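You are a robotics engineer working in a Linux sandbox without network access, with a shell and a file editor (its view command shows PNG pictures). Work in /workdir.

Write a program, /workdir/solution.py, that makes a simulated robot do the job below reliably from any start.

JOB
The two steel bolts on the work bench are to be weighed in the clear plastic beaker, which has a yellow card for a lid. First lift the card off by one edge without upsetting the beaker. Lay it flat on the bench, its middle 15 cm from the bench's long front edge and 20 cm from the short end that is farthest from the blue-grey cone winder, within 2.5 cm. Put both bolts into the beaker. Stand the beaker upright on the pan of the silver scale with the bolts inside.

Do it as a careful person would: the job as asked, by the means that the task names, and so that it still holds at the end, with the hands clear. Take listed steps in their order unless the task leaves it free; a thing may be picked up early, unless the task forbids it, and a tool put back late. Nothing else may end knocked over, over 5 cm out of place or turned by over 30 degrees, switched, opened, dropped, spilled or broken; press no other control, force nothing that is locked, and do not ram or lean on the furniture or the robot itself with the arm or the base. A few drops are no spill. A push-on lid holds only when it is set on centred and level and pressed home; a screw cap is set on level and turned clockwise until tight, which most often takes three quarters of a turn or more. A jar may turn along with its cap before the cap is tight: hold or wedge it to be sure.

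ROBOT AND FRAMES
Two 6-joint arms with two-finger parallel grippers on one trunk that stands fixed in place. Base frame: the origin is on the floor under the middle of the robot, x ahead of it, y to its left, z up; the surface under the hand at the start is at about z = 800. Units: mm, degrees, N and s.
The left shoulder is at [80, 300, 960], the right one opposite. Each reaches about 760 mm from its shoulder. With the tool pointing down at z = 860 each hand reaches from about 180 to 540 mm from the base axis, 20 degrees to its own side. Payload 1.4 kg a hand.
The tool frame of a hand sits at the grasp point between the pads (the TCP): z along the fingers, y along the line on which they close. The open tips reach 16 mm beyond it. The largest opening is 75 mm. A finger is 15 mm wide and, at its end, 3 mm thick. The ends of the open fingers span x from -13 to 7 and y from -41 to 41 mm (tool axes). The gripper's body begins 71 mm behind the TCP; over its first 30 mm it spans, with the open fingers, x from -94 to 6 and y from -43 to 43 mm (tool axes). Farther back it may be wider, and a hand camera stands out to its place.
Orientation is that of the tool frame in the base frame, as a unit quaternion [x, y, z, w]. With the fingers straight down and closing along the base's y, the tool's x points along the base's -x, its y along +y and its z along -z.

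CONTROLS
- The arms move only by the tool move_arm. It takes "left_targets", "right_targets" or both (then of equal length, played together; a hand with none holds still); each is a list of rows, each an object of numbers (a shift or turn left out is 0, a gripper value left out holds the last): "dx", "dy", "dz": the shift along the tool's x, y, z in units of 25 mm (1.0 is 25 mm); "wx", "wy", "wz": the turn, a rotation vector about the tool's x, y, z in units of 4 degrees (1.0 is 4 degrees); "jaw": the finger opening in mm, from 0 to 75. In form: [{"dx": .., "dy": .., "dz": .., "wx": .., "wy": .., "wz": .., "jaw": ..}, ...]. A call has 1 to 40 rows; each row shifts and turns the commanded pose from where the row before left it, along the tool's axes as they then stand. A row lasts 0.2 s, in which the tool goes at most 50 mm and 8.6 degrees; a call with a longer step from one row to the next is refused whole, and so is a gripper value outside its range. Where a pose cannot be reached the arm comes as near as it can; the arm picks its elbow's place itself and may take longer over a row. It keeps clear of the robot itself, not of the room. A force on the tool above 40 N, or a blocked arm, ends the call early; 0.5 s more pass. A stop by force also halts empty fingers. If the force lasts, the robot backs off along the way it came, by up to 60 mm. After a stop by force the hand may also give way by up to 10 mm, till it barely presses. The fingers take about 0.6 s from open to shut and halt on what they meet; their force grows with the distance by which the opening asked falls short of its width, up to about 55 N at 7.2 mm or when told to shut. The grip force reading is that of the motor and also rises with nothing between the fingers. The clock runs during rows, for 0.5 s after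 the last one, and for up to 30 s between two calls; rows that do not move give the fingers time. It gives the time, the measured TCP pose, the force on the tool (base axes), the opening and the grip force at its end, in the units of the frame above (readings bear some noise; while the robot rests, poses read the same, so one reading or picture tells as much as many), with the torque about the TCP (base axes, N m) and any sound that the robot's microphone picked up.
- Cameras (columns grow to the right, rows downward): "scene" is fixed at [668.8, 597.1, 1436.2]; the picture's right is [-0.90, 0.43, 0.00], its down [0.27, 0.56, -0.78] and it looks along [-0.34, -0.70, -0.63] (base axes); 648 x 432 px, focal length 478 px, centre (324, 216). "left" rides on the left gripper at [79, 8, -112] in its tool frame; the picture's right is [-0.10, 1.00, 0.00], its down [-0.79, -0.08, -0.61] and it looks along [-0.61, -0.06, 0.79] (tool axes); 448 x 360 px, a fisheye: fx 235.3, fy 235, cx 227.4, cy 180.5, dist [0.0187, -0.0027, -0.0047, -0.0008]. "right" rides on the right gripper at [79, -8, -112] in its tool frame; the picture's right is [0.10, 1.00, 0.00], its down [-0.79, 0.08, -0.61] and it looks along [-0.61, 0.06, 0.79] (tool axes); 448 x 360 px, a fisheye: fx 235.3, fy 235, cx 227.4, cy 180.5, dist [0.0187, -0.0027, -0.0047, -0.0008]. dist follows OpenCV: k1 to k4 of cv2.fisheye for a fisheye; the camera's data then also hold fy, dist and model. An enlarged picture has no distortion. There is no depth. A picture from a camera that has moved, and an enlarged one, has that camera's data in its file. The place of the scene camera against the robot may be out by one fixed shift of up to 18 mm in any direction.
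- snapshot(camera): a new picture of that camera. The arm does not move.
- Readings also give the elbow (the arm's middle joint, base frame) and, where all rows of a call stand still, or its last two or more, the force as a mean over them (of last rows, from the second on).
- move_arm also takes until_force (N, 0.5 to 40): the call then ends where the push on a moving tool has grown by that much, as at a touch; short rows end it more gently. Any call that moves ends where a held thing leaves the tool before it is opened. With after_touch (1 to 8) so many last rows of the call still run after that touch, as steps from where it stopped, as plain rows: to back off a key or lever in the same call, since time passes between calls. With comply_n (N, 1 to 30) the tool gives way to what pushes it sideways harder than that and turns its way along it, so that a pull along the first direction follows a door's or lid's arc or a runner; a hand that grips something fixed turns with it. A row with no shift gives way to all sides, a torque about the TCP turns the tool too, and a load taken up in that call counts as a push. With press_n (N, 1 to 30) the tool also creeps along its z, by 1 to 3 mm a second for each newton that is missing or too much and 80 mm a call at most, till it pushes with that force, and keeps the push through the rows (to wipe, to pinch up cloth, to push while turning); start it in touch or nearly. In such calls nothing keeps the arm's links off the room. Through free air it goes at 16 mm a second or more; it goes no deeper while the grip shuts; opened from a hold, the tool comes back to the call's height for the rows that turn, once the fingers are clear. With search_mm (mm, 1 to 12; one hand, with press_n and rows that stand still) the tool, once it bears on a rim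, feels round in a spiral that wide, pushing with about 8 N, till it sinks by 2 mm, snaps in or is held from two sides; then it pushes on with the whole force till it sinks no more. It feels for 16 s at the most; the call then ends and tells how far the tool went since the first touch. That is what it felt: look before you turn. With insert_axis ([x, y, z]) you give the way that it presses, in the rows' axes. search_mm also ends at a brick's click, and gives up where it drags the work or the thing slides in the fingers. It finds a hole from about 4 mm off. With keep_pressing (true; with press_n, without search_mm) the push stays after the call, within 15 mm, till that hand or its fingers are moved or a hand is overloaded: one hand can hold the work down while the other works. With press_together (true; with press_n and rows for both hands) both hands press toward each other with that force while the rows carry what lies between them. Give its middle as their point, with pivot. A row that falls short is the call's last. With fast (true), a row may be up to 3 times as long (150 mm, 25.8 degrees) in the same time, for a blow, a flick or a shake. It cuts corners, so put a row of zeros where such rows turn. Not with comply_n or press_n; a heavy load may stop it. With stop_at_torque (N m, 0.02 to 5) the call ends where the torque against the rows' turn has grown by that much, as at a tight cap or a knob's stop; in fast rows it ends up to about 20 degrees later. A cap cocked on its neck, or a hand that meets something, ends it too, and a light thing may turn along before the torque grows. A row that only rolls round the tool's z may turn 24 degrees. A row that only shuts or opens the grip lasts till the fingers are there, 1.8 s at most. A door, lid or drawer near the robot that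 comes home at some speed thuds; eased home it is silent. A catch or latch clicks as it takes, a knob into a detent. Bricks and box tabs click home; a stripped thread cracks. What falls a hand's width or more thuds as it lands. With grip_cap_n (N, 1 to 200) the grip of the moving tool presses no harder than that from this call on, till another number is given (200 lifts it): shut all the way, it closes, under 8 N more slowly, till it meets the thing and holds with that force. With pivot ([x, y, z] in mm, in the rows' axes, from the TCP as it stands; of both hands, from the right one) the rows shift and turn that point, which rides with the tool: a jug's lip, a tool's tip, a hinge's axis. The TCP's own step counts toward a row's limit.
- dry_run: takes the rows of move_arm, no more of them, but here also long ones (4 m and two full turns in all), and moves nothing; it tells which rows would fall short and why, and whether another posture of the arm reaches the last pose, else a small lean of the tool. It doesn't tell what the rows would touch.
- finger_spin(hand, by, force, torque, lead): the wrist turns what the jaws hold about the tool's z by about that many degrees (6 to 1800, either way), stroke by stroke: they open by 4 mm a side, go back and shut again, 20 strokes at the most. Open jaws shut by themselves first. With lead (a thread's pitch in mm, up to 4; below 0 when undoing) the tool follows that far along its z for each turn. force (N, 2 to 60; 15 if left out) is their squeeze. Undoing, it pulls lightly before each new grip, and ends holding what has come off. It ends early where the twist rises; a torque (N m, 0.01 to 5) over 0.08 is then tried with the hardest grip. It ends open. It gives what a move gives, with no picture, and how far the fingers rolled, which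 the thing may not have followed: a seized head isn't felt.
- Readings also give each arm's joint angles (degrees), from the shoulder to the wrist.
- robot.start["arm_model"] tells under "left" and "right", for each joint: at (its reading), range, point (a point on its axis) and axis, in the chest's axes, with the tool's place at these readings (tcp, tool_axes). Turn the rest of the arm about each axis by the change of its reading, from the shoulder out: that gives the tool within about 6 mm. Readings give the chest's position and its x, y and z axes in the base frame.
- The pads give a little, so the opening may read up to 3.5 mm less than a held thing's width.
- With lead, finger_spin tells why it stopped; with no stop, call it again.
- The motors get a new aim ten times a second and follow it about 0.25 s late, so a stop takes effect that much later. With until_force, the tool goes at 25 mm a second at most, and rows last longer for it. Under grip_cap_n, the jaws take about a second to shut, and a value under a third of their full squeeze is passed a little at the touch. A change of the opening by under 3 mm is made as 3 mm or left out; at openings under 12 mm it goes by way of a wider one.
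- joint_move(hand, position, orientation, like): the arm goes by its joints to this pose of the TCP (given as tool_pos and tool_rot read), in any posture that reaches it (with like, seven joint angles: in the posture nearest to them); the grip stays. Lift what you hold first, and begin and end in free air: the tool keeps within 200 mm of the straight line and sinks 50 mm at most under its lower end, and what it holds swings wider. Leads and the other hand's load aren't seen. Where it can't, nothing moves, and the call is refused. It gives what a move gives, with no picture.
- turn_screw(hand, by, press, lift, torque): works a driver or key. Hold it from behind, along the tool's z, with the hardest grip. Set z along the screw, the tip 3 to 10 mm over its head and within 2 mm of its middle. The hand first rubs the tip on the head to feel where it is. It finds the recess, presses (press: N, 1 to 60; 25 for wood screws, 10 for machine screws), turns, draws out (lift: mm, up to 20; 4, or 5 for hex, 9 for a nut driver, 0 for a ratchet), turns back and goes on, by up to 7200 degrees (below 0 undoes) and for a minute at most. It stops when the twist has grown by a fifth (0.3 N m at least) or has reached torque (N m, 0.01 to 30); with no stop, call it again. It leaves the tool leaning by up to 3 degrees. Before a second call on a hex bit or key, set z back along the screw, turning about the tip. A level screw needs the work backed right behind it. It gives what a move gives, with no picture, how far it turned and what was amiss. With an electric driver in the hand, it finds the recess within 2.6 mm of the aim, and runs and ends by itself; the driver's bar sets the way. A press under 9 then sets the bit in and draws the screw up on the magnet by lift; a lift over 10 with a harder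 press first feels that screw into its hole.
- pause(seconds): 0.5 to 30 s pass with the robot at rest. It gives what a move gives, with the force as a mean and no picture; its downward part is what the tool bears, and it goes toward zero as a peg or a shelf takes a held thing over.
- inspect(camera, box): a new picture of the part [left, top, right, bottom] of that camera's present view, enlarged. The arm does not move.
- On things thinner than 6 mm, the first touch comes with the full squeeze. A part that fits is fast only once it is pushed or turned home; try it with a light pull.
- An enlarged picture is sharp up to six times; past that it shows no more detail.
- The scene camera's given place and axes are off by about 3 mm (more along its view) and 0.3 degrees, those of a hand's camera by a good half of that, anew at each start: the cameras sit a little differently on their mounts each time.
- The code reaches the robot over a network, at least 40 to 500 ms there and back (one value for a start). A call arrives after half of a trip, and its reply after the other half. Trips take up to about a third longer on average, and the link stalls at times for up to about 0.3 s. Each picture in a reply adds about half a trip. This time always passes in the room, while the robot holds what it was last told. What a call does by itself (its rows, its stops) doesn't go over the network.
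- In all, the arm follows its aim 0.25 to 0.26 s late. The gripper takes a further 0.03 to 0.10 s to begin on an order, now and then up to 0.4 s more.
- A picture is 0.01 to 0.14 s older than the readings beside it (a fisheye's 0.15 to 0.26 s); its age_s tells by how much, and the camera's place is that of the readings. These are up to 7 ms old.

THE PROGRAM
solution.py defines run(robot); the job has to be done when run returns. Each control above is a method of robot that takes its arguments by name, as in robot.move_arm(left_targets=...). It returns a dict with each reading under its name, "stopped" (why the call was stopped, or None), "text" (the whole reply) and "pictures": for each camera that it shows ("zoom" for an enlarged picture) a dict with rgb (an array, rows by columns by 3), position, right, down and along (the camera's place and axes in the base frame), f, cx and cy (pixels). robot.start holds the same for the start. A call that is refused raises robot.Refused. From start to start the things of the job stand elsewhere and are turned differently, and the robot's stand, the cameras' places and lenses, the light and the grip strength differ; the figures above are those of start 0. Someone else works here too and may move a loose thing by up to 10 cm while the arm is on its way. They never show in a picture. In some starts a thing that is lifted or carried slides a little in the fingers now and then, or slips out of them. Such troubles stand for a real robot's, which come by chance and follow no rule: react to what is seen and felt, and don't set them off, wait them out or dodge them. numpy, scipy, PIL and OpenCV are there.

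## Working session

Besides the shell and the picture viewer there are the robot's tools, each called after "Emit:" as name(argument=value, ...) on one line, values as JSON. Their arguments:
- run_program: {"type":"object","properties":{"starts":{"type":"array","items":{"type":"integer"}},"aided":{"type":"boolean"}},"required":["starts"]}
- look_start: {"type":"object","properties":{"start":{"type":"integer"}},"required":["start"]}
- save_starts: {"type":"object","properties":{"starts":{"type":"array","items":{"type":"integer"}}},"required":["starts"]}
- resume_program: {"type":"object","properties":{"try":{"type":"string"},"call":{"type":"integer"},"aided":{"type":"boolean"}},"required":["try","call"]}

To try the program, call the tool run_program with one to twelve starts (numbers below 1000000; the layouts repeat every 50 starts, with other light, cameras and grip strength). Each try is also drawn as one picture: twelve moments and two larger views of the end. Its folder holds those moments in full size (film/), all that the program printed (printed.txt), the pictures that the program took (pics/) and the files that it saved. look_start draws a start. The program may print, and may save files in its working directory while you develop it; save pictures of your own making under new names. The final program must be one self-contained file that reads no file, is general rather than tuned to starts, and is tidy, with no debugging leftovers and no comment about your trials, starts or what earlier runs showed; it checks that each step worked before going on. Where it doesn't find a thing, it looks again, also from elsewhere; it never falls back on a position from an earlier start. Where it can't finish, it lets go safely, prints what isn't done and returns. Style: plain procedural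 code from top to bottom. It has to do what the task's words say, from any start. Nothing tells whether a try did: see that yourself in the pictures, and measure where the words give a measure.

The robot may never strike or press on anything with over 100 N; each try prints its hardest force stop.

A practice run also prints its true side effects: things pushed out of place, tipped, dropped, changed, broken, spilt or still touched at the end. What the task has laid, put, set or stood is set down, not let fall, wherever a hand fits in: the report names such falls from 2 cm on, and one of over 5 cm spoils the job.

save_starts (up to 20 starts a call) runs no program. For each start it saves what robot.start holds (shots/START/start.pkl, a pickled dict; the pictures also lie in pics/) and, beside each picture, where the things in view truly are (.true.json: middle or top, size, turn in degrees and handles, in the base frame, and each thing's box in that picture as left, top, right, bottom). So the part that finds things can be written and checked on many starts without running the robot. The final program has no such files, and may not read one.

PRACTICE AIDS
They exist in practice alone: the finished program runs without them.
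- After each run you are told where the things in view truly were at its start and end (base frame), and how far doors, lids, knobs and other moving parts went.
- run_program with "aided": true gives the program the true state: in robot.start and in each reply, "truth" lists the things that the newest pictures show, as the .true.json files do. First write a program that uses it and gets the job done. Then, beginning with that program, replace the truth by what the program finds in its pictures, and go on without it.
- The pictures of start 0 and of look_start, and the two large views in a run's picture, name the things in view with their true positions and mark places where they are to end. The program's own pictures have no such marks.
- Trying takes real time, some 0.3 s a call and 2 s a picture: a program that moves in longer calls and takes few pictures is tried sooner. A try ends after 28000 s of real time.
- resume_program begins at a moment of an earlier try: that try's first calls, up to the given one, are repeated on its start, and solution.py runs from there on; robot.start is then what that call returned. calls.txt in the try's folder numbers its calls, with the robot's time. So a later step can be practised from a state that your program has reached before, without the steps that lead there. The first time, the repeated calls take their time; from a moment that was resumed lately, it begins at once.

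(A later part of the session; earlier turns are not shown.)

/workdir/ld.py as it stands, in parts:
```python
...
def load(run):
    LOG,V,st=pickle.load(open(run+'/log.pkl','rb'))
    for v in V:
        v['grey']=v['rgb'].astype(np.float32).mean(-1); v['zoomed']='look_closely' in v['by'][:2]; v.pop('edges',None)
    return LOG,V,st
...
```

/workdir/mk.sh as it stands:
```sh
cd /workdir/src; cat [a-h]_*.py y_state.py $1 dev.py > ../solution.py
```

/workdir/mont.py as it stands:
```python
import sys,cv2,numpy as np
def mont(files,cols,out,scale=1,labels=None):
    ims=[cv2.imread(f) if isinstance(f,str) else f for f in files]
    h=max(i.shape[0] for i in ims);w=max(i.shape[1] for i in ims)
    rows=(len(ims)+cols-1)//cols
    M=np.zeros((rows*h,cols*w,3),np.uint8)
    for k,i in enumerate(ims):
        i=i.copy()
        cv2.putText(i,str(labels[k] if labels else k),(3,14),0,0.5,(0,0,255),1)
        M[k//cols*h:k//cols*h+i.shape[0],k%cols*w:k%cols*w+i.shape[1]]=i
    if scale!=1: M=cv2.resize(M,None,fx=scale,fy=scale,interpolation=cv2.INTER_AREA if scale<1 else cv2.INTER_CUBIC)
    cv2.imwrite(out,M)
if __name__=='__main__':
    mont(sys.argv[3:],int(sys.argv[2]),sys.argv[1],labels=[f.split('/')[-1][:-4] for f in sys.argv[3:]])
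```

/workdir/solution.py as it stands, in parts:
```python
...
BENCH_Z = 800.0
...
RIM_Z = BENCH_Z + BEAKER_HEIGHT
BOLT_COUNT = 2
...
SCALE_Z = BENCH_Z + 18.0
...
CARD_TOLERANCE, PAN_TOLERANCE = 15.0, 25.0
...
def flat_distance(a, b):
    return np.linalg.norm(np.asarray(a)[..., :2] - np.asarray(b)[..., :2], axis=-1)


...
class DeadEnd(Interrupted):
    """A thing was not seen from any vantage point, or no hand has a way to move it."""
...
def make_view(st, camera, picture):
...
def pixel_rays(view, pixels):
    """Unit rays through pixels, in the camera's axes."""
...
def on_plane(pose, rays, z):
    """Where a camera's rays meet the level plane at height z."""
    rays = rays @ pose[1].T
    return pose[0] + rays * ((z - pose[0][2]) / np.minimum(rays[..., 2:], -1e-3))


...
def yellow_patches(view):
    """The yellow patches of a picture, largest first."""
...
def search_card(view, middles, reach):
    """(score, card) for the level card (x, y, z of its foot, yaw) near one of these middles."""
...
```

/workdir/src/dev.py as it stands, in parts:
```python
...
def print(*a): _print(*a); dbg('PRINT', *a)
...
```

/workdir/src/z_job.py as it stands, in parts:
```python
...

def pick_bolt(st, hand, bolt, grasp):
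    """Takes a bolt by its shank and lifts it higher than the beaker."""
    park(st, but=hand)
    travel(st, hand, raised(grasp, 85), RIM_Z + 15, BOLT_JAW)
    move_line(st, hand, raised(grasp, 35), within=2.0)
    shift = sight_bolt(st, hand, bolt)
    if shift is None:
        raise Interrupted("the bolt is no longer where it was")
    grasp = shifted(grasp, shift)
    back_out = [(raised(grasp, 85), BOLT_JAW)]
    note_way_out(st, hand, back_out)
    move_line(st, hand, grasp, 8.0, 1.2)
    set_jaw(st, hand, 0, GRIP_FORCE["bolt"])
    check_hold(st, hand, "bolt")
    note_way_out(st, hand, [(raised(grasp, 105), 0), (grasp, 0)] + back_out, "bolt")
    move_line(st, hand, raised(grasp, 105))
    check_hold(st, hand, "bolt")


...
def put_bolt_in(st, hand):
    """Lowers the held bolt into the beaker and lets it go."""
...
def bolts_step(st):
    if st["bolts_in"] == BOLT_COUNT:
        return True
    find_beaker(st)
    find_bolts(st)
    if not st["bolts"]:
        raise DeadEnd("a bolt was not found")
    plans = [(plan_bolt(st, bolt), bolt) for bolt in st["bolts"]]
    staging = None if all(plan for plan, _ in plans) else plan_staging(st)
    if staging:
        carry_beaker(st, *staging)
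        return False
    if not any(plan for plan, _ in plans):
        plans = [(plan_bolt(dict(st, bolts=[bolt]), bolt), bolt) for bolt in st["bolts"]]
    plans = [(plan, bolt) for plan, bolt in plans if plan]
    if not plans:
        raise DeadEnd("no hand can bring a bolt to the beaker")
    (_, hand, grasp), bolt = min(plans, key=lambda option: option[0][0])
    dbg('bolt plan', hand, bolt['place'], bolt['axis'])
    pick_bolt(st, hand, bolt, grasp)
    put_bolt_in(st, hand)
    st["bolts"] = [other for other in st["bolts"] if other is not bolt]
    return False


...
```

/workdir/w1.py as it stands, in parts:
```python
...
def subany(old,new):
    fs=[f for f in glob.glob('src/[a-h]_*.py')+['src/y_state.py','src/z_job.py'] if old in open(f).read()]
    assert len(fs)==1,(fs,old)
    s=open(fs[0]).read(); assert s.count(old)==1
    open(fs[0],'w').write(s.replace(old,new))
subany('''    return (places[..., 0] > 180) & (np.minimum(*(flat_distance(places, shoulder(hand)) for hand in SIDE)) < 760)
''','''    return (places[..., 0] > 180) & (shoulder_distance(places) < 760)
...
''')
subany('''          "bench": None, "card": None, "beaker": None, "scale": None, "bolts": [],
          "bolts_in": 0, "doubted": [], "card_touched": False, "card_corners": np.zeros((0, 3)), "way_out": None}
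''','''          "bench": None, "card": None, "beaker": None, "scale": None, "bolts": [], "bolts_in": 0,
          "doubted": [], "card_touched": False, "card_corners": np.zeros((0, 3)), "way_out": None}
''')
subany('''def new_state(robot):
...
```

View /workdir/v/m.png

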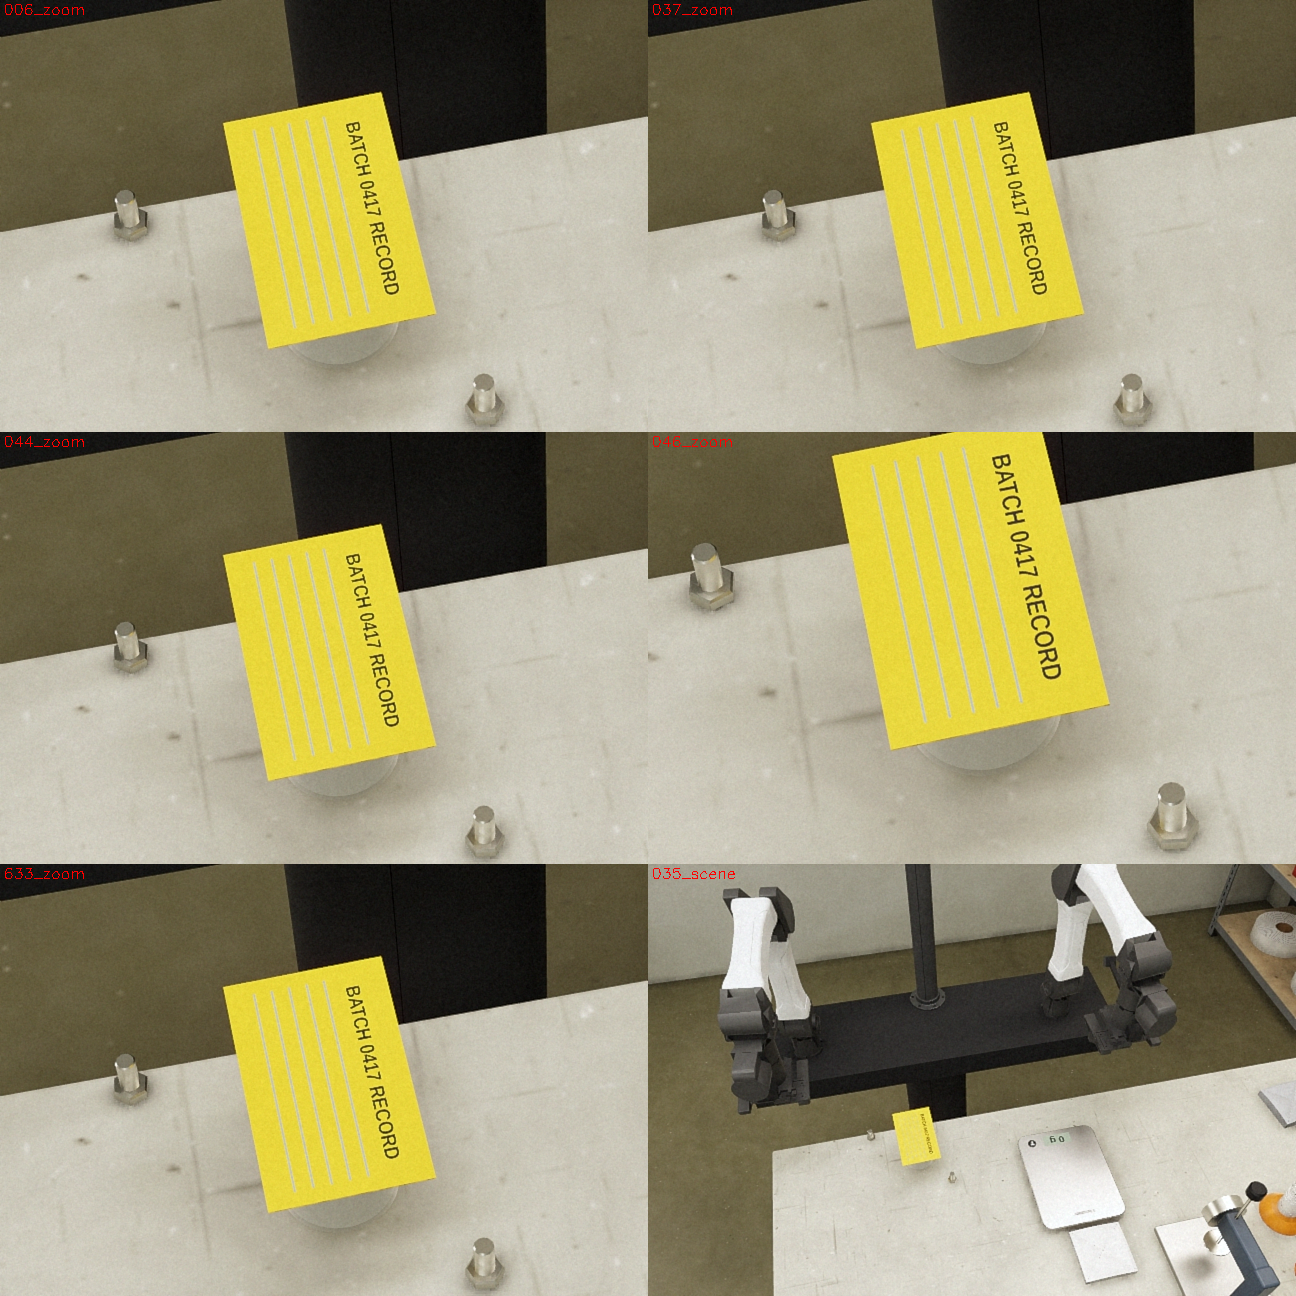

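```bash
cd /workdir && cat > w3.py <<'EOF'
from ld import *
import json
from PIL import Image
def pic(p):
    d=json.load(open(p+'.json')); d['rgb']=np.array(Image.open(p+'.png').convert('RGB')); return d
P='runs/025_start42/pics/'
rng=np.random.default_rng(0)
st={'errors':{'scene':np.zeros(6)},'lenses':{}}
st['lenses']['scene']=make_view(st,'scene',pic(P+'000_scene'))
for a,b in (('042_scene','044_zoom'),('134_scene','136_zoom'),('631_scene','633_zoom')):
    w=make_view(st,'scene',pic(P+a)); v=make_view(st,'scene',pic(P+b))
    ray=pixel_rays(w,np.argwhere(yellow_patches(w)[0]).mean(0)[::-1])
    for z in (RIM_Z,BENCH_Z):
        m=on_plane(w['pose'],ray,z); s,c=search_card(v,[m],45.0); print(a,z,round(s,2),c,repr(float(c[2])))
# how often the height is off by rounding, for the cameras of all saved starts
for s in list(range(40))+[42]:
    w=make_view(st,'scene',pic(P+'000_scene' if s==42 else f'shots/{s}/pics/000_scene'))
    bad=0
    for k in range(400):
        pose=(w['pose'][0]+rng.normal(0,8,3),w['pose'][1])
        bad+=on_plane(pose,pixel_rays(w,rng.uniform(150,300,2)),RIM_Z)[2]!=RIM_Z
    print(s,int(w['pose'][0][2]),'%d%%'%(bad/4),end=' | ')
EOF
python3 w3.py; grep -n '== RIM_Z\|== SCALE_Z\|== BENCH_Z\|== 0' solution.py
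```

```text
042_scene 885.3 1.0 [382.3 -93.8 885.3   1.1] 885.3
042_scene 800.0 0.46 [329.  -80.3 800.   -0.8] 800.0
134_scene 885.3 1.0 [382.2 -94.3 885.3   1.1] 885.3
134_scene 800.0 0.5 [328.9 -88.  800.    1.5] 800.0
631_scene 885.3 1.0 [382.2 -94.2 885.3   1.1] 885.3000000000001
631_scene 800.0 0.47 [329.6 -87.7 800.    1.9] 800.0
0 1436 0% | 1 1671 0% | 2 1560 1% | 3 1549 2% | 4 1438 0% | 5 1408 0% | 6 1583 1% | 7 1671 6% | 8 1436 1% | 9 1476 1% | 10 1605 0% | 11 1439 0% | 12 1575 0% | 13 1646 0% | 14 1619 2% | 15 1436 0% | 16 1877 35% | 17 1424 0% | 18 1815 31% | 19 1499 2% | 20 1516 0% | 21 1559 3% | 22 1474 1% | 23 1407 0% | 24 1460 1% | 25 1735 24% | 26 1466 1% | 27 1501 3% | 28 1647 17% | 29 1622 8% | 30 1535 0% | 31 1890 41% | 32 1486 3% | 33 1455 1% | 34 1400 0% | 35 1496 1% | 36 1454 0% | 37 1449 0% | 38 1374 0% | 39 1399 0% | 42 1879 36% | 347:    points = np.vstack([points, st["card_corners"]]) if st["jaw"][hand] == 0 else points
740:    local = np.stack([inward, along] if edge == 0 else [along, inward], -1)
767:    along = np.arange(15.0, 900.0 if edge == 0 else 450.0, 12.0)
920:    scores *= in_picture(view, pixels, 8) & (sample(own_hand_mask(view, 14).astype(np.uint8), pixels) == 0)
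951:        places = places[beside_scale > 15 if z == BENCH_Z else beside_scale < 0]
1091:        half = CARD_HALF if turn % 180 == 0 else CARD_HALF[::-1]
1093:        for aside in ((0, 16, -16) if turn % 180 == 0 else (48, -48)):
1361:        if load and st["jaw"][hand] == 0 and not is_held(st, hand, load):
1520:    on_beaker = st["card"][2] == RIM_Z
1563:    if st["beaker"][2] == SCALE_Z and flat_distance(st["beaker"], pan) < PAN_TOLERANCE:
1606:            if st["card"][2] == RIM_Z:
```

```bash
cd /workdir && cp solution.py sol_v3.py && cat > w4.py <<'EOF'
exec(open('w1.py').read().split("subany('''")[0])
subany('''    on_beaker = st["card"][2] == RIM_Z
''','''    on_beaker = st["card"][2] > (SCALE_Z + RIM_Z) / 2
''')
subany('''    if st["beaker"][2] == SCALE_Z and flat_distance(st["beaker"], pan) < PAN_TOLERANCE:
''','''    if st["beaker"][2] > (BENCH_Z + SCALE_Z) / 2 and flat_distance(st["beaker"], pan) < PAN_TOLERANCE:
''')
subany('''            if st["card"][2] == RIM_Z:
                break
''','''            if not done[part]:
                break
''')
subany('''    if not st["bolts"]:
        raise DeadEnd("a bolt was not found")
''','''    if not st["bolts"] and st["bolts_lifted"] >= BOLT_COUNT:
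        print("Not confirmed: a lifted bolt is no longer on the bench, but may have missed the beaker.")
        return True
    if not st["bolts"]:
        raise DeadEnd("a bolt was not found")
''')
subany('''    pick_bolt(st, hand, bolt, grasp)
    put_bolt_in(st, hand)
''','''    pick_bolt(st, hand, bolt, grasp)
    st["bolts_lifted"] += 1
    put_bolt_in(st, hand)
''')
subany('''          "bench": None, "card": None, "beaker": None, "scale": None, "bolts": [], "bolts_in": 0,
          "doubted": [], "card_touched": False, "card_corners": np.zeros((0, 3)), "way_out": None}
''','''          "bench": None, "card": None, "beaker": None, "scale": None,
          "bolts": [], "bolts_lifted": 0, "bolts_in": 0, "doubted": [],
          "card_touched": False, "card_corners": np.zeros((0, 3)), "way_out": None}
''')
EOF
python3 w4.py && python3 final.py && diff sol_v3.py solution.py; grep -n ' == \| != ' solution.py | grep -v '"scene"\|"fisheye"\|"left"'; sh mk.sh z_job.py
```

```text
1616 lines
1315,1316c1315,1317
<           "bench": None, "card": None, "beaker": None, "scale": None, "bolts": [], "bolts_in": 0,
<           "doubted": [], "card_touched": False, "card_corners": np.zeros((0, 3)), "way_out": None}
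---
>           "bench": None, "card": None, "beaker": None, "scale": None,
>           "bolts": [], "bolts_lifted": 0, "bolts_in": 0, "doubted": [],
>           "card_touched": False, "card_corners": np.zeros((0, 3)), "way_out": None}
1520c1521
<     on_beaker = st["card"][2] == RIM_Z
---
>     on_beaker = st["card"][2] > (SCALE_Z + RIM_Z) / 2
1539a1541,1543
>     if not st["bolts"] and st["bolts_lifted"] >= BOLT_COUNT:
>         print("Not confirmed: a lifted bolt is no longer on the bench, but may have missed the beaker.")
>         return True
1553a1558
>     st["bolts_lifted"] += 1
1563c1568
<     if st["beaker"][2] == SCALE_Z and flat_distance(st["beaker"], pan) < PAN_TOLERANCE:
---
>     if st["beaker"][2] > (BENCH_Z + SCALE_Z) / 2 and flat_distance(st["beaker"], pan) < PAN_TOLERANCE:
1606c1611
<             if st["card"][2] == RIM_Z:
---
>             if not done[part]:
347:    points = np.vstack([points, st["card_corners"]]) if st["jaw"][hand] == 0 else points
375:        if hand != but and not st["parked"][hand]:
682:    return [labels == k for k in order[:4] if stats[k, cv2.CC_STAT_AREA] > 150]
740:    local = np.stack([inward, along] if edge == 0 else [along, inward], -1)
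767:    along = np.arange(15.0, 900.0 if edge == 0 else 450.0, 12.0)
800:            rows, columns = np.nonzero(labels == np.bincount(labels[-1][labels[-1] > 0]).argmax())
920:    scores *= in_picture(view, pixels, 8) & (sample(own_hand_mask(view, 14).astype(np.uint8), pixels) == 0)
951:        places = places[beside_scale > 15 if z == BENCH_Z else beside_scale < 0]
1006:            if sum(bolt["score"] > SURE_BOLT for bolt in found) == wanted:
1091:        half = CARD_HALF if turn % 180 == 0 else CARD_HALF[::-1]
1093:        for aside in ((0, 16, -16) if turn % 180 == 0 else (48, -48)):
1331:        if jaw != st["jaw"][hand]:
1362:        if load and st["jaw"][hand] == 0 and not is_held(st, hand, load):
1537:    if st["bolts_in"] == BOLT_COUNT:
1596:            if dead_ends == 2:
```

Emit:
run_program(starts=[42])

```text
start 42: the program ran to its end; ended at 259 s after 209 calls; force stops 0; side effects: none; picture: runs/026_start42/film.png
truly, at the start (base frame, mm): batch record card middle [377.0, -95.0, 886.0], turned 1.0 degrees; work bench top top [520.0, 350.0, 800.0], turned -90.0 degrees; steel bolt middle [303.0, -188.0, 813.0], turned -99.0 degrees; measuring beaker middle [377.0, -95.0, 843.0], turned 1.0 degrees; steel bolt middle [443.0, -36.0, 813.0], turned 171.0 degrees; bench scale pan top [508.0, 200.0, 818.0], turned -90.0 degrees; bench scale middle [490.0, 200.0, 809.0], turned -90.0 degrees; bench scale tare button middle [404.0, 145.0, 819.0], slid to -0.0 (shut 0.0, open 2.0); quilt swatch middle [660.0, 210.0, 808.0]; thickness gauge needle middle [676.0, 397.0, 935.0], turned to 298.8 degrees (shut -5.0, open 305.0); gauge plunger middle [710.0, 400.0, 983.0], slid to 49.8 (shut 0.0, open 50.0); nearly empty cone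 middle [660.0, 590.0, 884.0], turned 50.0 degrees
truly, at the end (base frame, mm): batch record card middle [446.0, -200.0, 801.0], turned -53.0 degrees; work bench top top [520.0, 350.0, 800.0], turned -90.0 degrees; steel bolt middle [508.0, 189.0, 835.0], turned -51.0 degrees; measuring beaker middle [510.0, 198.0, 861.0], turned 39.0 degrees; steel bolt middle [509.0, 206.0, 835.0], turned -146.0 degrees; bench scale pan top [508.0, 200.0, 818.0], turned -90.0 degrees; bench scale tare button middle [404.0, 145.0, 819.0], slid to -0.0 (shut 0.0, open 2.0); bench scale middle [490.0, 200.0, 809.0], turned -90.0 degrees; quilt swatch middle [660.0, 210.0, 808.0]
truly, parts that move: bench scale tare button slides from 0 (shut) to 2 (open) mm: -0 at the start, -0 to -0 on the way, -0 at the end; thickness gauge needle turns from -5 (shut) to 305 (open) degrees: 298.8 at the start, 298.8 to 298.8 on the way, 298.8 at the end; gauge plunger slides from 0 (shut) to 50 (open) mm: 49.8 at the start, 49.8 to 49.8 on the way, 49.8 at the end; print button slides from 0 (shut) to 5 (open) mm: -0 at the start, -0 to -0 on the way, -0 at the end; printer lid turns from 0 (shut) to 105 (open) degrees: -0 at the start, -0 to -0 on the way, -0 at the end
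```

Emit:
run_program(starts=[1092,2066,3068,4081,5075,6078,7005,8006,9007,10012,11020,12045])

```text
start 1092: the program ran to its end; ended at 246 s after 187 calls; force stops 0; side effects: none; picture: runs/027_start1092/film.png
truly, at the start (base frame, mm): batch record card middle [377.0, -95.0, 886.0], turned 1.0 degrees; work bench top top [520.0, 350.0, 800.0], turned -90.0 degrees; steel bolt middle [303.0, -188.0, 813.0], turned -99.0 degrees; measuring beaker middle [377.0, -95.0, 843.0], turned 1.0 degrees; steel bolt middle [443.0, -36.0, 813.0], turned 171.0 degrees; bench scale pan top [508.0, 200.0, 818.0], turned -90.0 degrees; bench scale middle [490.0, 200.0, 809.0], turned -90.0 degrees; bench scale tare button middle [404.0, 145.0, 819.0], slid to -0.0 (shut 0.0, open 2.0); quilt swatch middle [660.0, 210.0, 808.0]; thickness gauge needle middle [676.0, 397.0, 935.0], turned to 298.8 degrees (shut -5.0, open 305.0); gauge plunger middle [710.0, 400.0, 983.0], slid to 49.8 (shut 0.0, open 50.0); nearly empty cone middle [660.0, 590.0, 884.0], turned 50.0 degrees
truly, at the end (base frame, mm): batch record card middle [444.0, -197.0, 801.0], turned -54.0 degrees; work bench top top [520.0, 350.0, 800.0], turned -90.0 degrees; steel bolt middle [517.0, 197.0, 835.0], turned -79.0 degrees; measuring beaker middle [507.0, 195.0, 861.0], turned 40.0 degrees; steel bolt middle [495.0, 199.0, 829.0], turned -82.0 degrees; bench scale pan top [508.0, 200.0, 818.0], turned -90.0 degrees; bench scale tare button middle [404.0, 145.0, 819.0], slid to -0.0 (shut 0.0, open 2.0); bench scale middle [490.0, 200.0, 809.0], turned -90.0 degrees; quilt swatch middle [660.0, 210.0, 808.0]
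truly, parts that move: bench scale tare button slides from 0 (shut) to 2 (open) mm: -0 at the start, -0 to -0 on the way, -0 at the end; thickness gauge needle turns from -5 (shut) to 305 (open) degrees: 298.8 at the start, 298.8 to 298.8 on the way, 298.8 at the end; gauge plunger slides from 0 (shut) to 50 (open) mm: 49.8 at the start, 49.8 to 49.8 on the way, 49.8 at the end; print button slides from 0 (shut) to 5 (open) mm: -0 at the start, -0 to -0 on the way, -0 at the end; printer lid turns from 0 (shut) to 105 (open) degrees: -0 at the start, -0 to -0 on the way, -0 at the end

start 2066: the program ran to its end; ended at 256 s after 203 calls; force stops 0; side effects: none; picture: runs/027_start2066/film.png
truly, at the start (base frame, mm): batch record card middle [463.0, -67.0, 886.0], turned -6.0 degrees; work bench top top [570.0, 300.0, 800.0], turned -90.0 degrees; steel bolt middle [398.0, -116.0, 813.0], turned -79.0 degrees; measuring beaker middle [463.0, -67.0, 843.0], turned -6.0 degrees; steel bolt middle [508.0, -157.0, 813.0], turned -134.0 degrees; bench scale pan top [558.0, 150.0, 818.0], turned -90.0 degrees; bench scale middle [540.0, 150.0, 809.0], turned -90.0 degrees; bench scale tare button middle [454.0, 95.0, 819.0], slid to -0.0 (shut 0.0, open 2.0); thickness gauge needle middle [726.0, 347.0, 935.0], turned to 298.8 degrees (shut -5.0, open 305.0); quilt swatch middle [710.0, 160.0, 808.0]; gauge plunger middle [760.0, 350.0, 983.0], slid to 49.8 (shut 0.0, open 50.0); nearly empty cone middle [710.0, 540.0, 884.0], turned 50.0 degrees; quilt swatch middle [470.0, 700.0, 811.0]
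truly, at the end (base frame, mm): batch record card middle [496.0, -252.0, 801.0], turned 23.0 degrees; work bench top top [570.0, 300.0, 800.0], turned -90.0 degrees; steel bolt middle [543.0, 160.0, 829.0], turned -112.0 degrees; measuring beaker middle [555.0, 155.0, 861.0], turned 18.0 degrees; steel bolt middle [572.0, 158.0, 835.0], turned -118.0 degrees; bench scale pan top [558.0, 150.0, 818.0], turned -90.0 degrees; bench scale tare button middle [454.0, 95.0, 819.0], slid to -0.0 (shut 0.0, open 2.0); bench scale middle [540.0, 150.0, 809.0], turned -90.0 degrees; quilt swatch middle [470.0, 700.0, 811.0]
truly, parts that move: bench scale tare button slides from 0 (shut) to 2 (open) mm: -0 at the start, -0 to -0 on the way, -0 at the end; thickness gauge needle turns from -5 (shut) to 305 (open) degrees: 298.8 at the start, 298.8 to 298.8 on the way, 298.8 at the end; gauge plunger slides from 0 (shut) to 50 (open) mm: 49.8 at the start, 49.8 to 49.8 on the way, 49.8 at the end; printer lid turns from 0 (shut) to 105 (open) degrees: -0 at the start, -0 to -0 on the way, -0 at the end

start 3068: the program ran to its end; ended at 245 s after 198 calls; force stops 0; side effects: none; picture: runs/027_start3068/film.png
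truly, at the start (base frame, mm): batch record card middle [568.0, 72.0, 886.0], turned -13.0 degrees; work bench top top [470.0, 400.0, 800.0], turned -90.0 degrees; steel bolt middle [291.0, -167.0, 813.0], turned -152.0 degrees; measuring beaker middle [568.0, 72.0, 843.0], turned -13.0 degrees; steel bolt middle [309.0, -56.0, 813.0], turned 19.0 degrees; bench scale pan top [458.0, 250.0, 818.0], turned -90.0 degrees; bench scale middle [440.0, 250.0, 809.0], turned -90.0 degrees; bench scale tare button middle [354.0, 195.0, 819.0], slid to -0.0 (shut 0.0, open 2.0); quilt swatch middle [610.0, 260.0, 808.0]; thickness gauge needle middle [626.0, 447.0, 935.0], turned to 298.8 degrees (shut -5.0, open 305.0); gauge plunger middle [660.0, 450.0, 983.0], slid to 49.8 (shut 0.0, open 50.0); nearly empty cone middle [610.0, 640.0, 884.0], turned 50.0 degrees; sponge middle [760.0, 90.0, 816.0]; print button middle [823.0, 198.0, 897.0], slid to -0.0 (shut 0.0, open 5.0)
truly, at the end (base frame, mm): batch record card middle [390.0, -153.0, 801.0], turned 53.0 degrees; work bench top top [470.0, 400.0, 800.0], turned -90.0 degrees; steel bolt middle [475.0, 250.0, 860.0], turned -61.0 degrees; measuring beaker middle [454.0, 252.0, 861.0], turned 4.0 degrees; steel bolt middle [465.0, 252.0, 835.0], turned 67.0 degrees; bench scale pan top [458.0, 250.0, 818.0], turned -90.0 degrees; bench scale tare button middle [354.0, 195.0, 819.0], slid to -0.0 (shut 0.0, open 2.0); bench scale middle [440.0, 250.0, 809.0], turned -90.0 degrees; quilt swatch middle [610.0, 260.0, 808.0]; gauge plunger middle [660.0, 450.0, 983.0], slid to 49.8 (shut 0.0, open 50.0)
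truly, parts that move: bench scale tare button slides from 0 (shut) to 2 (open) mm: -0 at the start, -0 to -0 on the way, -0 at the end; thickness gauge needle turns from -5 (shut) to 305 (open) degrees: 298.8 at the start, 298.8 to 298.8 on the way, 298.8 at the end; gauge plunger slides from 0 (shut) to 50 (open) mm: 49.8 at the start, 49.8 to 49.8 on the way, 49.8 at the end; print button slides from 0 (shut) to 5 (open) mm: -0 at the start, -0 to -0 on the way, -0 at the end; printer lid turns from 0 (shut) to 105 (open) degrees: -0 at the start, -0 to -0 on the way, -0 at the end

start 4081: the program ran to its end; ended at 289 s after 208 calls; force stops 0; side effects: none; picture: runs/027_start4081/film.png
truly, at the start (base frame, mm): batch record card middle [522.0, -14.0, 886.0], turned -57.0 degrees; work bench top top [470.0, 350.0, 800.0], turned -90.0 degrees; steel bolt middle [342.0, 34.0, 813.0], turned 53.0 degrees; measuring beaker middle [522.0, -14.0, 843.0], turned -57.0 degrees; steel bolt middle [296.0, 80.0, 813.0], turned -179.0 degrees; bench scale pan top [458.0, 200.0, 818.0], turned -90.0 degrees; bench scale middle [440.0, 200.0, 809.0], turned -90.0 degrees; bench scale tare button middle [354.0, 145.0, 819.0], slid to -0.0 (shut 0.0, open 2.0); quilt swatch middle [610.0, 210.0, 808.0]; thickness gauge needle middle [626.0, 397.0, 935.0], turned to 298.8 degrees (shut -5.0, open 305.0); gauge plunger middle [660.0, 400.0, 983.0], slid to 49.8 (shut 0.0, open 50.0); nearly empty cone middle [610.0, 590.0, 884.0], turned 50.0 degrees; nearly empty cone middle [740.0, 590.0, 884.0], turned 70.0 degrees
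truly, at the end (base frame, mm): batch record card middle [389.0, -202.0, 801.0], turned -58.0 degrees; work bench top top [470.0, 350.0, 800.0], turned -90.0 degrees; steel bolt middle [439.0, 203.0, 835.0], turned 67.0 degrees; measuring beaker middle [456.0, 203.0, 861.0], turned -48.0 degrees; steel bolt middle [469.0, 212.0, 829.0], turned 49.0 degrees; bench scale pan top [458.0, 200.0, 818.0], turned -90.0 degrees; bench scale tare button middle [354.0, 145.0, 819.0], slid to -0.0 (shut 0.0, open 2.0); bench scale middle [440.0, 200.0, 809.0], turned -90.0 degrees; gauge plunger middle [660.0, 400.0, 983.0], slid to 49.8 (shut 0.0, open 50.0); quilt swatch middle [610.0, 210.0, 808.0]; nearly empty cone middle [610.0, 590.0, 884.0], turned 50.0 degrees
truly, parts that move: bench scale tare button slides from 0 (shut) to 2 (open) mm: -0 at the start, -0 to -0 on the way, -0 at the end; thickness gauge needle turns from -5 (shut) to 305 (open) degrees: 298.8 at the start, 298.8 to 298.8 on the way, 298.8 at the end; gauge plunger slides from 0 (shut) to 50 (open) mm: 49.8 at the start, 49.8 to 49.8 on the way, 49.8 at the end; printer lid turns from 0 (shut) to 105 (open) degrees: -0 at the start, -0 to -0 on the way, -0 at the end; print button slides from 0 (shut) to 5 (open) mm: -0 at the start, -0 to -0 on the way, -0 at the end

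start 5075: the program ran to its end; ended at 237 s after 196 calls; force stops 0; side effects: none; picture: runs/027_start5075/film.png
truly, at the start (base frame, mm): batch record card middle [503.0, 11.0, 886.0], turned 56.0 degrees; steel bolt middle [321.0, 23.0, 813.0], turned -13.0 degrees; measuring beaker middle [503.0, 11.0, 843.0], turned 56.0 degrees; steel bolt middle [466.0, 124.0, 813.0], turned 9.0 degrees; bench scale pan top [458.0, 250.0, 818.0], turned -90.0 degrees; bench scale middle [440.0, 250.0, 809.0], turned -90.0 degrees; bench scale tare button middle [354.0, 195.0, 819.0], slid to -0.0 (shut 0.0, open 2.0); quilt swatch middle [610.0, 260.0, 808.0]; thickness gauge needle middle [626.0, 447.0, 935.0], turned to 298.8 degrees (shut -5.0, open 305.0); gauge plunger middle [660.0, 450.0, 983.0], slid to 49.8 (shut 0.0, open 50.0); nearly empty cone middle [610.0, 640.0, 884.0], turned 50.0 degrees; sponge middle [760.0, 90.0, 816.0]; print button middle [823.0, 198.0, 897.0], slid to -0.0 (shut 0.0, open 5.0)
truly, at the end (base frame, mm): batch record card middle [391.0, -155.0, 801.0], turned 54.0 degrees; work bench top top [470.0, 400.0, 800.0], turned -90.0 degrees; steel bolt middle [469.0, 252.0, 835.0], turned 32.0 degrees; measuring beaker middle [456.0, 249.0, 861.0], turned 82.0 degrees; steel bolt middle [446.0, 249.0, 829.0], turned 142.0 degrees; bench scale pan top [458.0, 250.0, 818.0], turned -90.0 degrees; bench scale tare button middle [354.0, 195.0, 819.0], slid to -0.0 (shut 0.0, open 2.0); bench scale middle [440.0, 250.0, 809.0], turned -90.0 degrees; quilt swatch middle [610.0, 260.0, 808.0]; gauge plunger middle [660.0, 450.0, 983.0], slid to 49.8 (shut 0.0, open 50.0)
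truly, parts that move: bench scale tare button slides from 0 (shut) to 2 (open) mm: -0 at the start, -0 to -0 on the way, -0 at the end; thickness gauge needle turns from -5 (shut) to 305 (open) degrees: 298.8 at the start, 298.8 to 298.8 on the way, 298.8 at the end; gauge plunger slides from 0 (shut) to 50 (open) mm: 49.8 at the start, 49.8 to 49.8 on the way, 49.8 at the end; print button slides from 0 (shut) to 5 (open) mm: -0 at the start, -0 to -0 on the way, -0 at the end; printer lid turns from 0 (shut) to 105 (open) degrees: -0 at the start, -0 to -0 on the way, -0 at the end

start 6078: the program ran to its end; ended at 250 s after 208 calls; force stops 0; side effects: none; picture: runs/027_start6078/film.png
truly, at the start (base frame, mm): batch record card middle [444.0, -52.0, 886.0], turned 11.0 degrees; work bench top top [520.0, 300.0, 800.0], turned -90.0 degrees; steel bolt middle [476.0, -126.0, 813.0], turned 179.0 degrees; measuring beaker middle [444.0, -52.0, 843.0], turned 11.0 degrees; steel bolt middle [364.0, -170.0, 813.0], turned -124.0 degrees; bench scale pan top [508.0, 150.0, 818.0], turned -90.0 degrees; bench scale middle [490.0, 150.0, 809.0], turned -90.0 degrees; bench scale tare button middle [404.0, 95.0, 819.0], slid to -0.0 (shut 0.0, open 2.0); thickness gauge needle middle [676.0, 347.0, 935.0], turned to 298.8 degrees (shut -5.0, open 305.0); quilt swatch middle [660.0, 160.0, 808.0]; gauge plunger middle [710.0, 350.0, 983.0], slid to 49.8 (shut 0.0, open 50.0); nearly empty cone middle [660.0, 540.0, 884.0], turned 50.0 degrees; quilt swatch middle [420.0, 700.0, 811.0]
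truly, at the end (base frame, mm): batch record card middle [443.0, -249.0, 801.0], turned 38.0 degrees; work bench top top [520.0, 300.0, 800.0], turned -90.0 degrees; steel bolt middle [507.0, 162.0, 829.0], turned -109.0 degrees; measuring beaker middle [512.0, 151.0, 861.0], turned 40.0 degrees; steel bolt middle [514.0, 139.0, 829.0], turned 86.0 degrees; bench scale pan top [508.0, 150.0, 818.0], turned -90.0 degrees; bench scale tare button middle [404.0, 95.0, 819.0], slid to -0.0 (shut 0.0, open 2.0); bench scale middle [490.0, 150.0, 809.0], turned -90.0 degrees; quilt swatch middle [420.0, 700.0, 811.0]; gauge plunger middle [710.0, 350.0, 983.0], slid to 49.8 (shut 0.0, open 50.0)
truly, parts that move: bench scale tare button slides from 0 (shut) to 2 (open) mm: -0 at the start, -0 to -0 on the way, -0 at the end; thickness gauge needle turns from -5 (shut) to 305 (open) degrees: 298.8 at the start, 298.8 to 298.8 on the way, 298.8 at the end; gauge plunger slides from 0 (shut) to 50 (open) mm: 49.8 at the start, 49.8 to 49.8 on the way, 49.8 at the end; print button slides from 0 (shut) to 5 (open) mm: -0 at the start, -0 to -0 on the way, -0 at the end; printer lid turns from 0 (shut) to 105 (open) degrees: -0 at the start, -0 to -0 on the way, -0 at the end

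start 7005: the program ran to its end; ended at 263 s after 186 calls; force stops 0; side effects: none; picture: runs/027_start7005/film.png
truly, at the start (base frame, mm): batch record card middle [563.0, 46.0, 886.0], turned -169.0 degrees; work bench top top [570.0, 350.0, 800.0], turned -90.0 degrees; steel bolt middle [352.0, -65.0, 813.0], turned 89.0 degrees; measuring beaker middle [563.0, 46.0, 843.0], turned -169.0 degrees; steel bolt middle [405.0, -103.0, 813.0], turned 163.0 degrees; bench scale pan top [558.0, 200.0, 818.0], turned -90.0 degrees; bench scale tare button middle [454.0, 145.0, 819.0], slid to -0.0 (shut 0.0, open 2.0); bench scale middle [540.0, 200.0, 809.0], turned -90.0 degrees; quilt swatch middle [710.0, 210.0, 808.0]; thickness gauge needle middle [726.0, 397.0, 935.0], turned to 298.8 degrees (shut -5.0, open 305.0); gauge plunger middle [760.0, 400.0, 983.0], slid to 49.8 (shut 0.0, open 50.0); nearly empty cone middle [710.0, 590.0, 884.0], turned 50.0 degrees
truly, at the end (base frame, mm): batch record card middle [493.0, -207.0, 801.0], turned -138.0 degrees; work bench top top [570.0, 350.0, 800.0], turned -90.0 degrees; steel bolt middle [553.0, 199.0, 829.0], turned 130.0 degrees; measuring beaker middle [557.0, 201.0, 861.0], turned -154.0 degrees; steel bolt middle [570.0, 191.0, 835.0], turned -157.0 degrees; bench scale pan top [558.0, 200.0, 818.0], turned -90.0 degrees; bench scale tare button middle [454.0, 145.0, 819.0], slid to -0.0 (shut 0.0, open 2.0); bench scale middle [540.0, 200.0, 809.0], turned -90.0 degrees
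truly, parts that move: bench scale tare button slides from 0 (shut) to 2 (open) mm: -0 at the start, -0 to -0 on the way, -0 at the end; thickness gauge needle turns from -5 (shut) to 305 (open) degrees: 298.8 at the start, 298.8 to 298.8 on the way, 298.8 at the end; gauge plunger slides from 0 (shut) to 50 (open) mm: 49.8 at the start, 49.8 to 49.8 on the way, 49.8 at the end; print button slides from 0 (shut) to 5 (open) mm: -0 at the start, -0 to -0 on the way, -0 at the end; printer lid turns from 0 (shut) to 105 (open) degrees: -0 at the start, -0 to -0 on the way, -0 at the end

start 8006: the program ran to its end; ended at 240 s after 194 calls; force stops 0; side effects: none; picture: runs/027_start8006/film.png
truly, at the start (base frame, mm): batch record card middle [536.0, 61.0, 886.0], turned -3.0 degrees; work bench top top [570.0, 350.0, 800.0], turned -90.0 degrees; steel bolt middle [497.0, -71.0, 813.0], turned 99.0 degrees; measuring beaker middle [536.0, 61.0, 843.0], turned -3.0 degrees; steel bolt middle [415.0, 21.0, 813.0], turned -148.0 degrees; bench scale pan top [558.0, 200.0, 818.0], turned -90.0 degrees; bench scale tare button middle [454.0, 145.0, 819.0], slid to -0.0 (shut 0.0, open 2.0); bench scale middle [540.0, 200.0, 809.0], turned -90.0 degrees; quilt swatch middle [710.0, 210.0, 808.0]; thickness gauge needle middle [726.0, 397.0, 935.0], turned to 298.8 degrees (shut -5.0, open 305.0); gauge plunger middle [760.0, 400.0, 983.0], slid to 49.8 (shut 0.0, open 50.0); nearly empty cone middle [710.0, 590.0, 884.0], turned 50.0 degrees
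truly, at the end (base frame, mm): batch record card middle [487.0, -201.0, 801.0], turned -17.0 degrees; work bench top top [570.0, 350.0, 800.0], turned -90.0 degrees; steel bolt middle [546.0, 208.0, 829.0], turned 61.0 degrees; measuring beaker middle [557.0, 203.0, 861.0], turned 12.0 degrees; steel bolt middle [543.0, 194.0, 829.0], turned 34.0 degrees; bench scale pan top [558.0, 200.0, 818.0], turned -90.0 degrees; bench scale tare button middle [454.0, 145.0, 819.0], slid to -0.0 (shut 0.0, open 2.0); bench scale middle [540.0, 200.0, 809.0], turned -90.0 degrees
truly, parts that move: bench scale tare button slides from 0 (shut) to 2 (open) mm: -0 at the start, -0 to -0 on the way, -0 at the end; thickness gauge needle turns from -5 (shut) to 305 (open) degrees: 298.8 at the start, 298.8 to 298.8 on the way, 298.8 at the end; gauge plunger slides from 0 (shut) to 50 (open) mm: 49.8 at the start, 49.8 to 49.8 on the way, 49.8 at the end; print button slides from 0 (shut) to 5 (open) mm: -0 at the start, -0 to -0 on the way, -0 at the end; printer lid turns from 0 (shut) to 105 (open) degrees: -0 at the start, -0 to -0 on the way, -0 at the end

start 9007: the program ran to its end; ended at 237 s after 188 calls; force stops 0; side effects: none; picture: runs/027_start9007/film.png
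truly, at the start (base frame, mm): batch record card middle [426.0, 92.0, 886.0], turned 100.0 degrees; work bench top top [470.0, 400.0, 800.0], turned -90.0 degrees; steel bolt middle [316.0, -152.0, 813.0], turned 13.0 degrees; measuring beaker middle [426.0, 92.0, 843.0], turned 100.0 degrees; steel bolt middle [272.0, 79.0, 813.0], turned 159.0 degrees; bench scale pan top [458.0, 250.0, 818.0], turned -90.0 degrees; bench scale middle [440.0, 250.0, 809.0], turned -90.0 degrees; bench scale tare button middle [354.0, 195.0, 819.0], slid to -0.0 (shut 0.0, open 2.0); quilt swatch middle [610.0, 260.0, 808.0]; thickness gauge needle middle [626.0, 447.0, 935.0], turned to 298.8 degrees (shut -5.0, open 305.0); gauge plunger middle [660.0, 450.0, 983.0], slid to 49.8 (shut 0.0, open 50.0); nearly empty cone middle [610.0, 640.0, 884.0], turned 50.0 degrees; sponge middle [760.0, 90.0, 816.0]; print button middle [823.0, 198.0, 897.0], slid to -0.0 (shut 0.0, open 5.0)
truly, at the end (base frame, mm): batch record card middle [390.0, -151.0, 801.0], turned 70.0 degrees; work bench top top [470.0, 400.0, 800.0], turned -90.0 degrees; steel bolt middle [456.0, 261.0, 835.0], turned 47.0 degrees; measuring beaker middle [454.0, 249.0, 861.0], turned 123.0 degrees; steel bolt middle [456.0, 235.0, 829.0], turned 142.0 degrees; bench scale pan top [458.0, 250.0, 818.0], turned -90.0 degrees; bench scale tare button middle [354.0, 195.0, 819.0], slid to -0.0 (shut 0.0, open 2.0); bench scale middle [440.0, 250.0, 809.0], turned -90.0 degrees; quilt swatch middle [610.0, 260.0, 808.0]; gauge plunger middle [660.0, 450.0, 983.0], slid to 49.8 (shut 0.0, open 50.0)
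truly, parts that move: bench scale tare button slides from 0 (shut) to 2 (open) mm: -0 at the start, -0 to -0 on the way, -0 at the end; thickness gauge needle turns from -5 (shut) to 305 (open) degrees: 298.8 at the start, 298.8 to 298.8 on the way, 298.8 at the end; gauge plunger slides from 0 (shut) to 50 (open) mm: 49.8 at the start, 49.8 to 49.8 on the way, 49.8 at the end; print button slides from 0 (shut) to 5 (open) mm: -0 at the start, -0 to -0 on the way, -0 at the end

start 10012: the program ran to its end; ended at 222 s after 175 calls; force stops 0; side effects: none; picture: runs/027_start10012/film.png
truly, at the start (base frame, mm): batch record card middle [486.0, -45.0, 886.0], turned 62.0 degrees; work bench top top [570.0, 300.0, 800.0], turned -90.0 degrees; steel bolt middle [370.0, -6.0, 813.0], turned -28.0 degrees; measuring beaker middle [486.0, -45.0, 843.0], turned 62.0 degrees; steel bolt middle [392.0, -82.0, 813.0], turned 68.0 degrees; bench scale pan top [558.0, 150.0, 818.0], turned -90.0 degrees; bench scale middle [540.0, 150.0, 809.0], turned -90.0 degrees; bench scale tare button middle [454.0, 95.0, 819.0], slid to -0.0 (shut 0.0, open 2.0); thickness gauge needle middle [726.0, 347.0, 935.0], turned to 298.8 degrees (shut -5.0, open 305.0); quilt swatch middle [710.0, 160.0, 808.0]; gauge plunger middle [760.0, 350.0, 983.0], slid to 49.8 (shut 0.0, open 50.0); nearly empty cone middle [710.0, 540.0, 884.0], turned 50.0 degrees; quilt swatch middle [470.0, 700.0, 811.0]
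truly, at the end (base frame, mm): batch record card middle [493.0, -251.0, 801.0], turned 37.0 degrees; work bench top top [570.0, 300.0, 800.0], turned -90.0 degrees; steel bolt middle [544.0, 143.0, 829.0], turned -20.0 degrees; measuring beaker middle [558.0, 150.0, 861.0], turned 83.0 degrees; steel bolt middle [570.0, 150.0, 829.0], turned 80.0 degrees; bench scale pan top [558.0, 150.0, 818.0], turned -90.0 degrees; bench scale tare button middle [454.0, 95.0, 819.0], slid to -0.0 (shut 0.0, open 2.0); bench scale middle [540.0, 150.0, 809.0], turned -90.0 degrees; quilt swatch middle [470.0, 700.0, 811.0]
truly, parts that move: bench scale tare button slides from 0 (shut) to 2 (open) mm: -0 at the start, -0 to -0 on the way, -0 at the end; thickness gauge needle turns from -5 (shut) to 305 (open) degrees: 298.8 at the start, 298.8 to 298.8 on the way, 298.8 at the end; gauge plunger slides from 0 (shut) to 50 (open) mm: 49.8 at the start, 49.8 to 49.8 on the way, 49.8 at the end; print button slides from 0 (shut) to 5 (open) mm: -0 at the start, -0 to -0 on the way, -0 at the end; printer lid turns from 0 (shut) to 105 (open) degrees: -0 at the start, -0 to -0 on the way, -0 at the end

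start 11020: the program ran to its end; ended at 269 s after 189 calls; force stops 0; side effects: none; picture: runs/027_start11020/film.png
truly, at the start (base frame, mm): batch record card middle [458.0, 11.0, 886.0], turned -177.0 degrees; work bench top top [520.0, 350.0, 800.0], turned -90.0 degrees; steel bolt middle [483.0, -81.0, 813.0], turned 92.0 degrees; measuring beaker middle [458.0, 11.0, 843.0], turned -177.0 degrees; steel bolt middle [304.0, 126.0, 813.0], turned 72.0 degrees; bench scale pan top [508.0, 200.0, 818.0], turned -90.0 degrees; bench scale middle [490.0, 200.0, 809.0], turned -90.0 degrees; bench scale tare button middle [404.0, 145.0, 819.0], slid to -0.0 (shut 0.0, open 2.0); quilt swatch middle [660.0, 210.0, 808.0]; thickness gauge needle middle [676.0, 397.0, 935.0], turned to 298.8 degrees (shut -5.0, open 305.0); gauge plunger middle [710.0, 400.0, 983.0], slid to 49.8 (shut 0.0, open 50.0); nearly empty cone middle [660.0, 590.0, 884.0], turned 50.0 degrees
truly, at the end (base frame, mm): batch record card middle [443.0, -200.0, 801.0], turned -136.0 degrees; work bench top top [520.0, 350.0, 800.0], turned -90.0 degrees; steel bolt middle [502.0, 193.0, 829.0], turned 115.0 degrees; measuring beaker middle [507.0, 204.0, 861.0], turned -152.0 degrees; steel bolt middle [522.0, 211.0, 835.0], turned 89.0 degrees; bench scale pan top [508.0, 200.0, 818.0], turned -90.0 degrees; bench scale tare button middle [404.0, 145.0, 819.0], slid to -0.0 (shut 0.0, open 2.0); bench scale middle [490.0, 200.0, 809.0], turned -90.0 degrees; quilt swatch middle [660.0, 210.0, 808.0]; gauge plunger middle [710.0, 400.0, 983.0], slid to 49.8 (shut 0.0, open 50.0)
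truly, parts that move: bench scale tare button slides from 0 (shut) to 2 (open) mm: -0 at the start, -0 to -0 on the way, -0 at the end; thickness gauge needle turns from -5 (shut) to 305 (open) degrees: 298.8 at the start, 298.8 to 298.8 on the way, 298.8 at the end; gauge plunger slides from 0 (shut) to 50 (open) mm: 49.8 at the start, 49.8 to 49.8 on the way, 49.8 at the end; print button slides from 0 (shut) to 5 (open) mm: -0 at the start, -0 to -0 on the way, -0 at the end; printer lid turns from 0 (shut) to 105 (open) degrees: -0 at the start, -0 to -0 on the way, -0 at the end

start 12045: the program ran to its end; ended at 280 s after 220 calls; force stops 0; side effects: none; picture: runs/027_start12045/film.png
truly, at the start (base frame, mm): batch record card middle [559.0, 7.0, 886.0], turned 158.0 degrees; work bench top top [520.0, 350.0, 800.0], turned -90.0 degrees; steel bolt middle [366.0, -103.0, 813.0], turned 143.0 degrees; measuring beaker middle [559.0, 7.0, 843.0], turned 158.0 degrees; steel bolt middle [405.0, 32.0, 813.0], turned 76.0 degrees; bench scale pan top [508.0, 200.0, 818.0], turned -90.0 degrees; bench scale middle [490.0, 200.0, 809.0], turned -90.0 degrees; bench scale tare button middle [404.0, 145.0, 819.0], slid to -0.0 (shut 0.0, open 2.0); quilt swatch middle [660.0, 210.0, 808.0]; thickness gauge needle middle [676.0, 397.0, 935.0], turned to 298.8 degrees (shut -5.0, open 305.0); gauge plunger middle [710.0, 400.0, 983.0], slid to 49.8 (shut 0.0, open 50.0); nearly empty cone middle [660.0, 590.0, 884.0], turned 50.0 degrees
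truly, at the end (base frame, mm): batch record card middle [448.0, -203.0, 801.0], turned -137.0 degrees; work bench top top [520.0, 350.0, 800.0], turned -90.0 degrees; steel bolt middle [523.0, 197.0, 835.0], turned 178.0 degrees; measuring beaker middle [508.0, 201.0, 861.0], turned 176.0 degrees; steel bolt middle [524.0, 197.0, 862.0], turned 94.0 degrees; bench scale pan top [508.0, 200.0, 818.0], turned -90.0 degrees; bench scale tare button middle [404.0, 145.0, 819.0], slid to -0.0 (shut 0.0, open 2.0); bench scale middle [490.0, 200.0, 809.0], turned -90.0 degrees; quilt swatch middle [660.0, 210.0, 808.0]; gauge plunger middle [710.0, 400.0, 983.0], slid to 49.8 (shut 0.0, open 50.0)
truly, parts that move: bench scale tare button slides from 0 (shut) to 2 (open) mm: -0 at the start, -0 to -0 on the way, -0 at the end; thickness gauge needle turns from -5 (shut) to 305 (open) degrees: 298.8 at the start, 298.8 to 298.8 on the way, 298.8 at the end; gauge plunger slides from 0 (shut) to 50 (open) mm: 49.8 at the start, 49.8 to 49.8 on the way, 49.8 at the end; printer lid turns from 0 (shut) to 105 (open) degrees: -0 at the start, -0 to -0 on the way, -0 at the end; print button slides from 0 (shut) to 5 (open) mm: -0 at the start, -0 to -0 on the way, -0 at the end
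```

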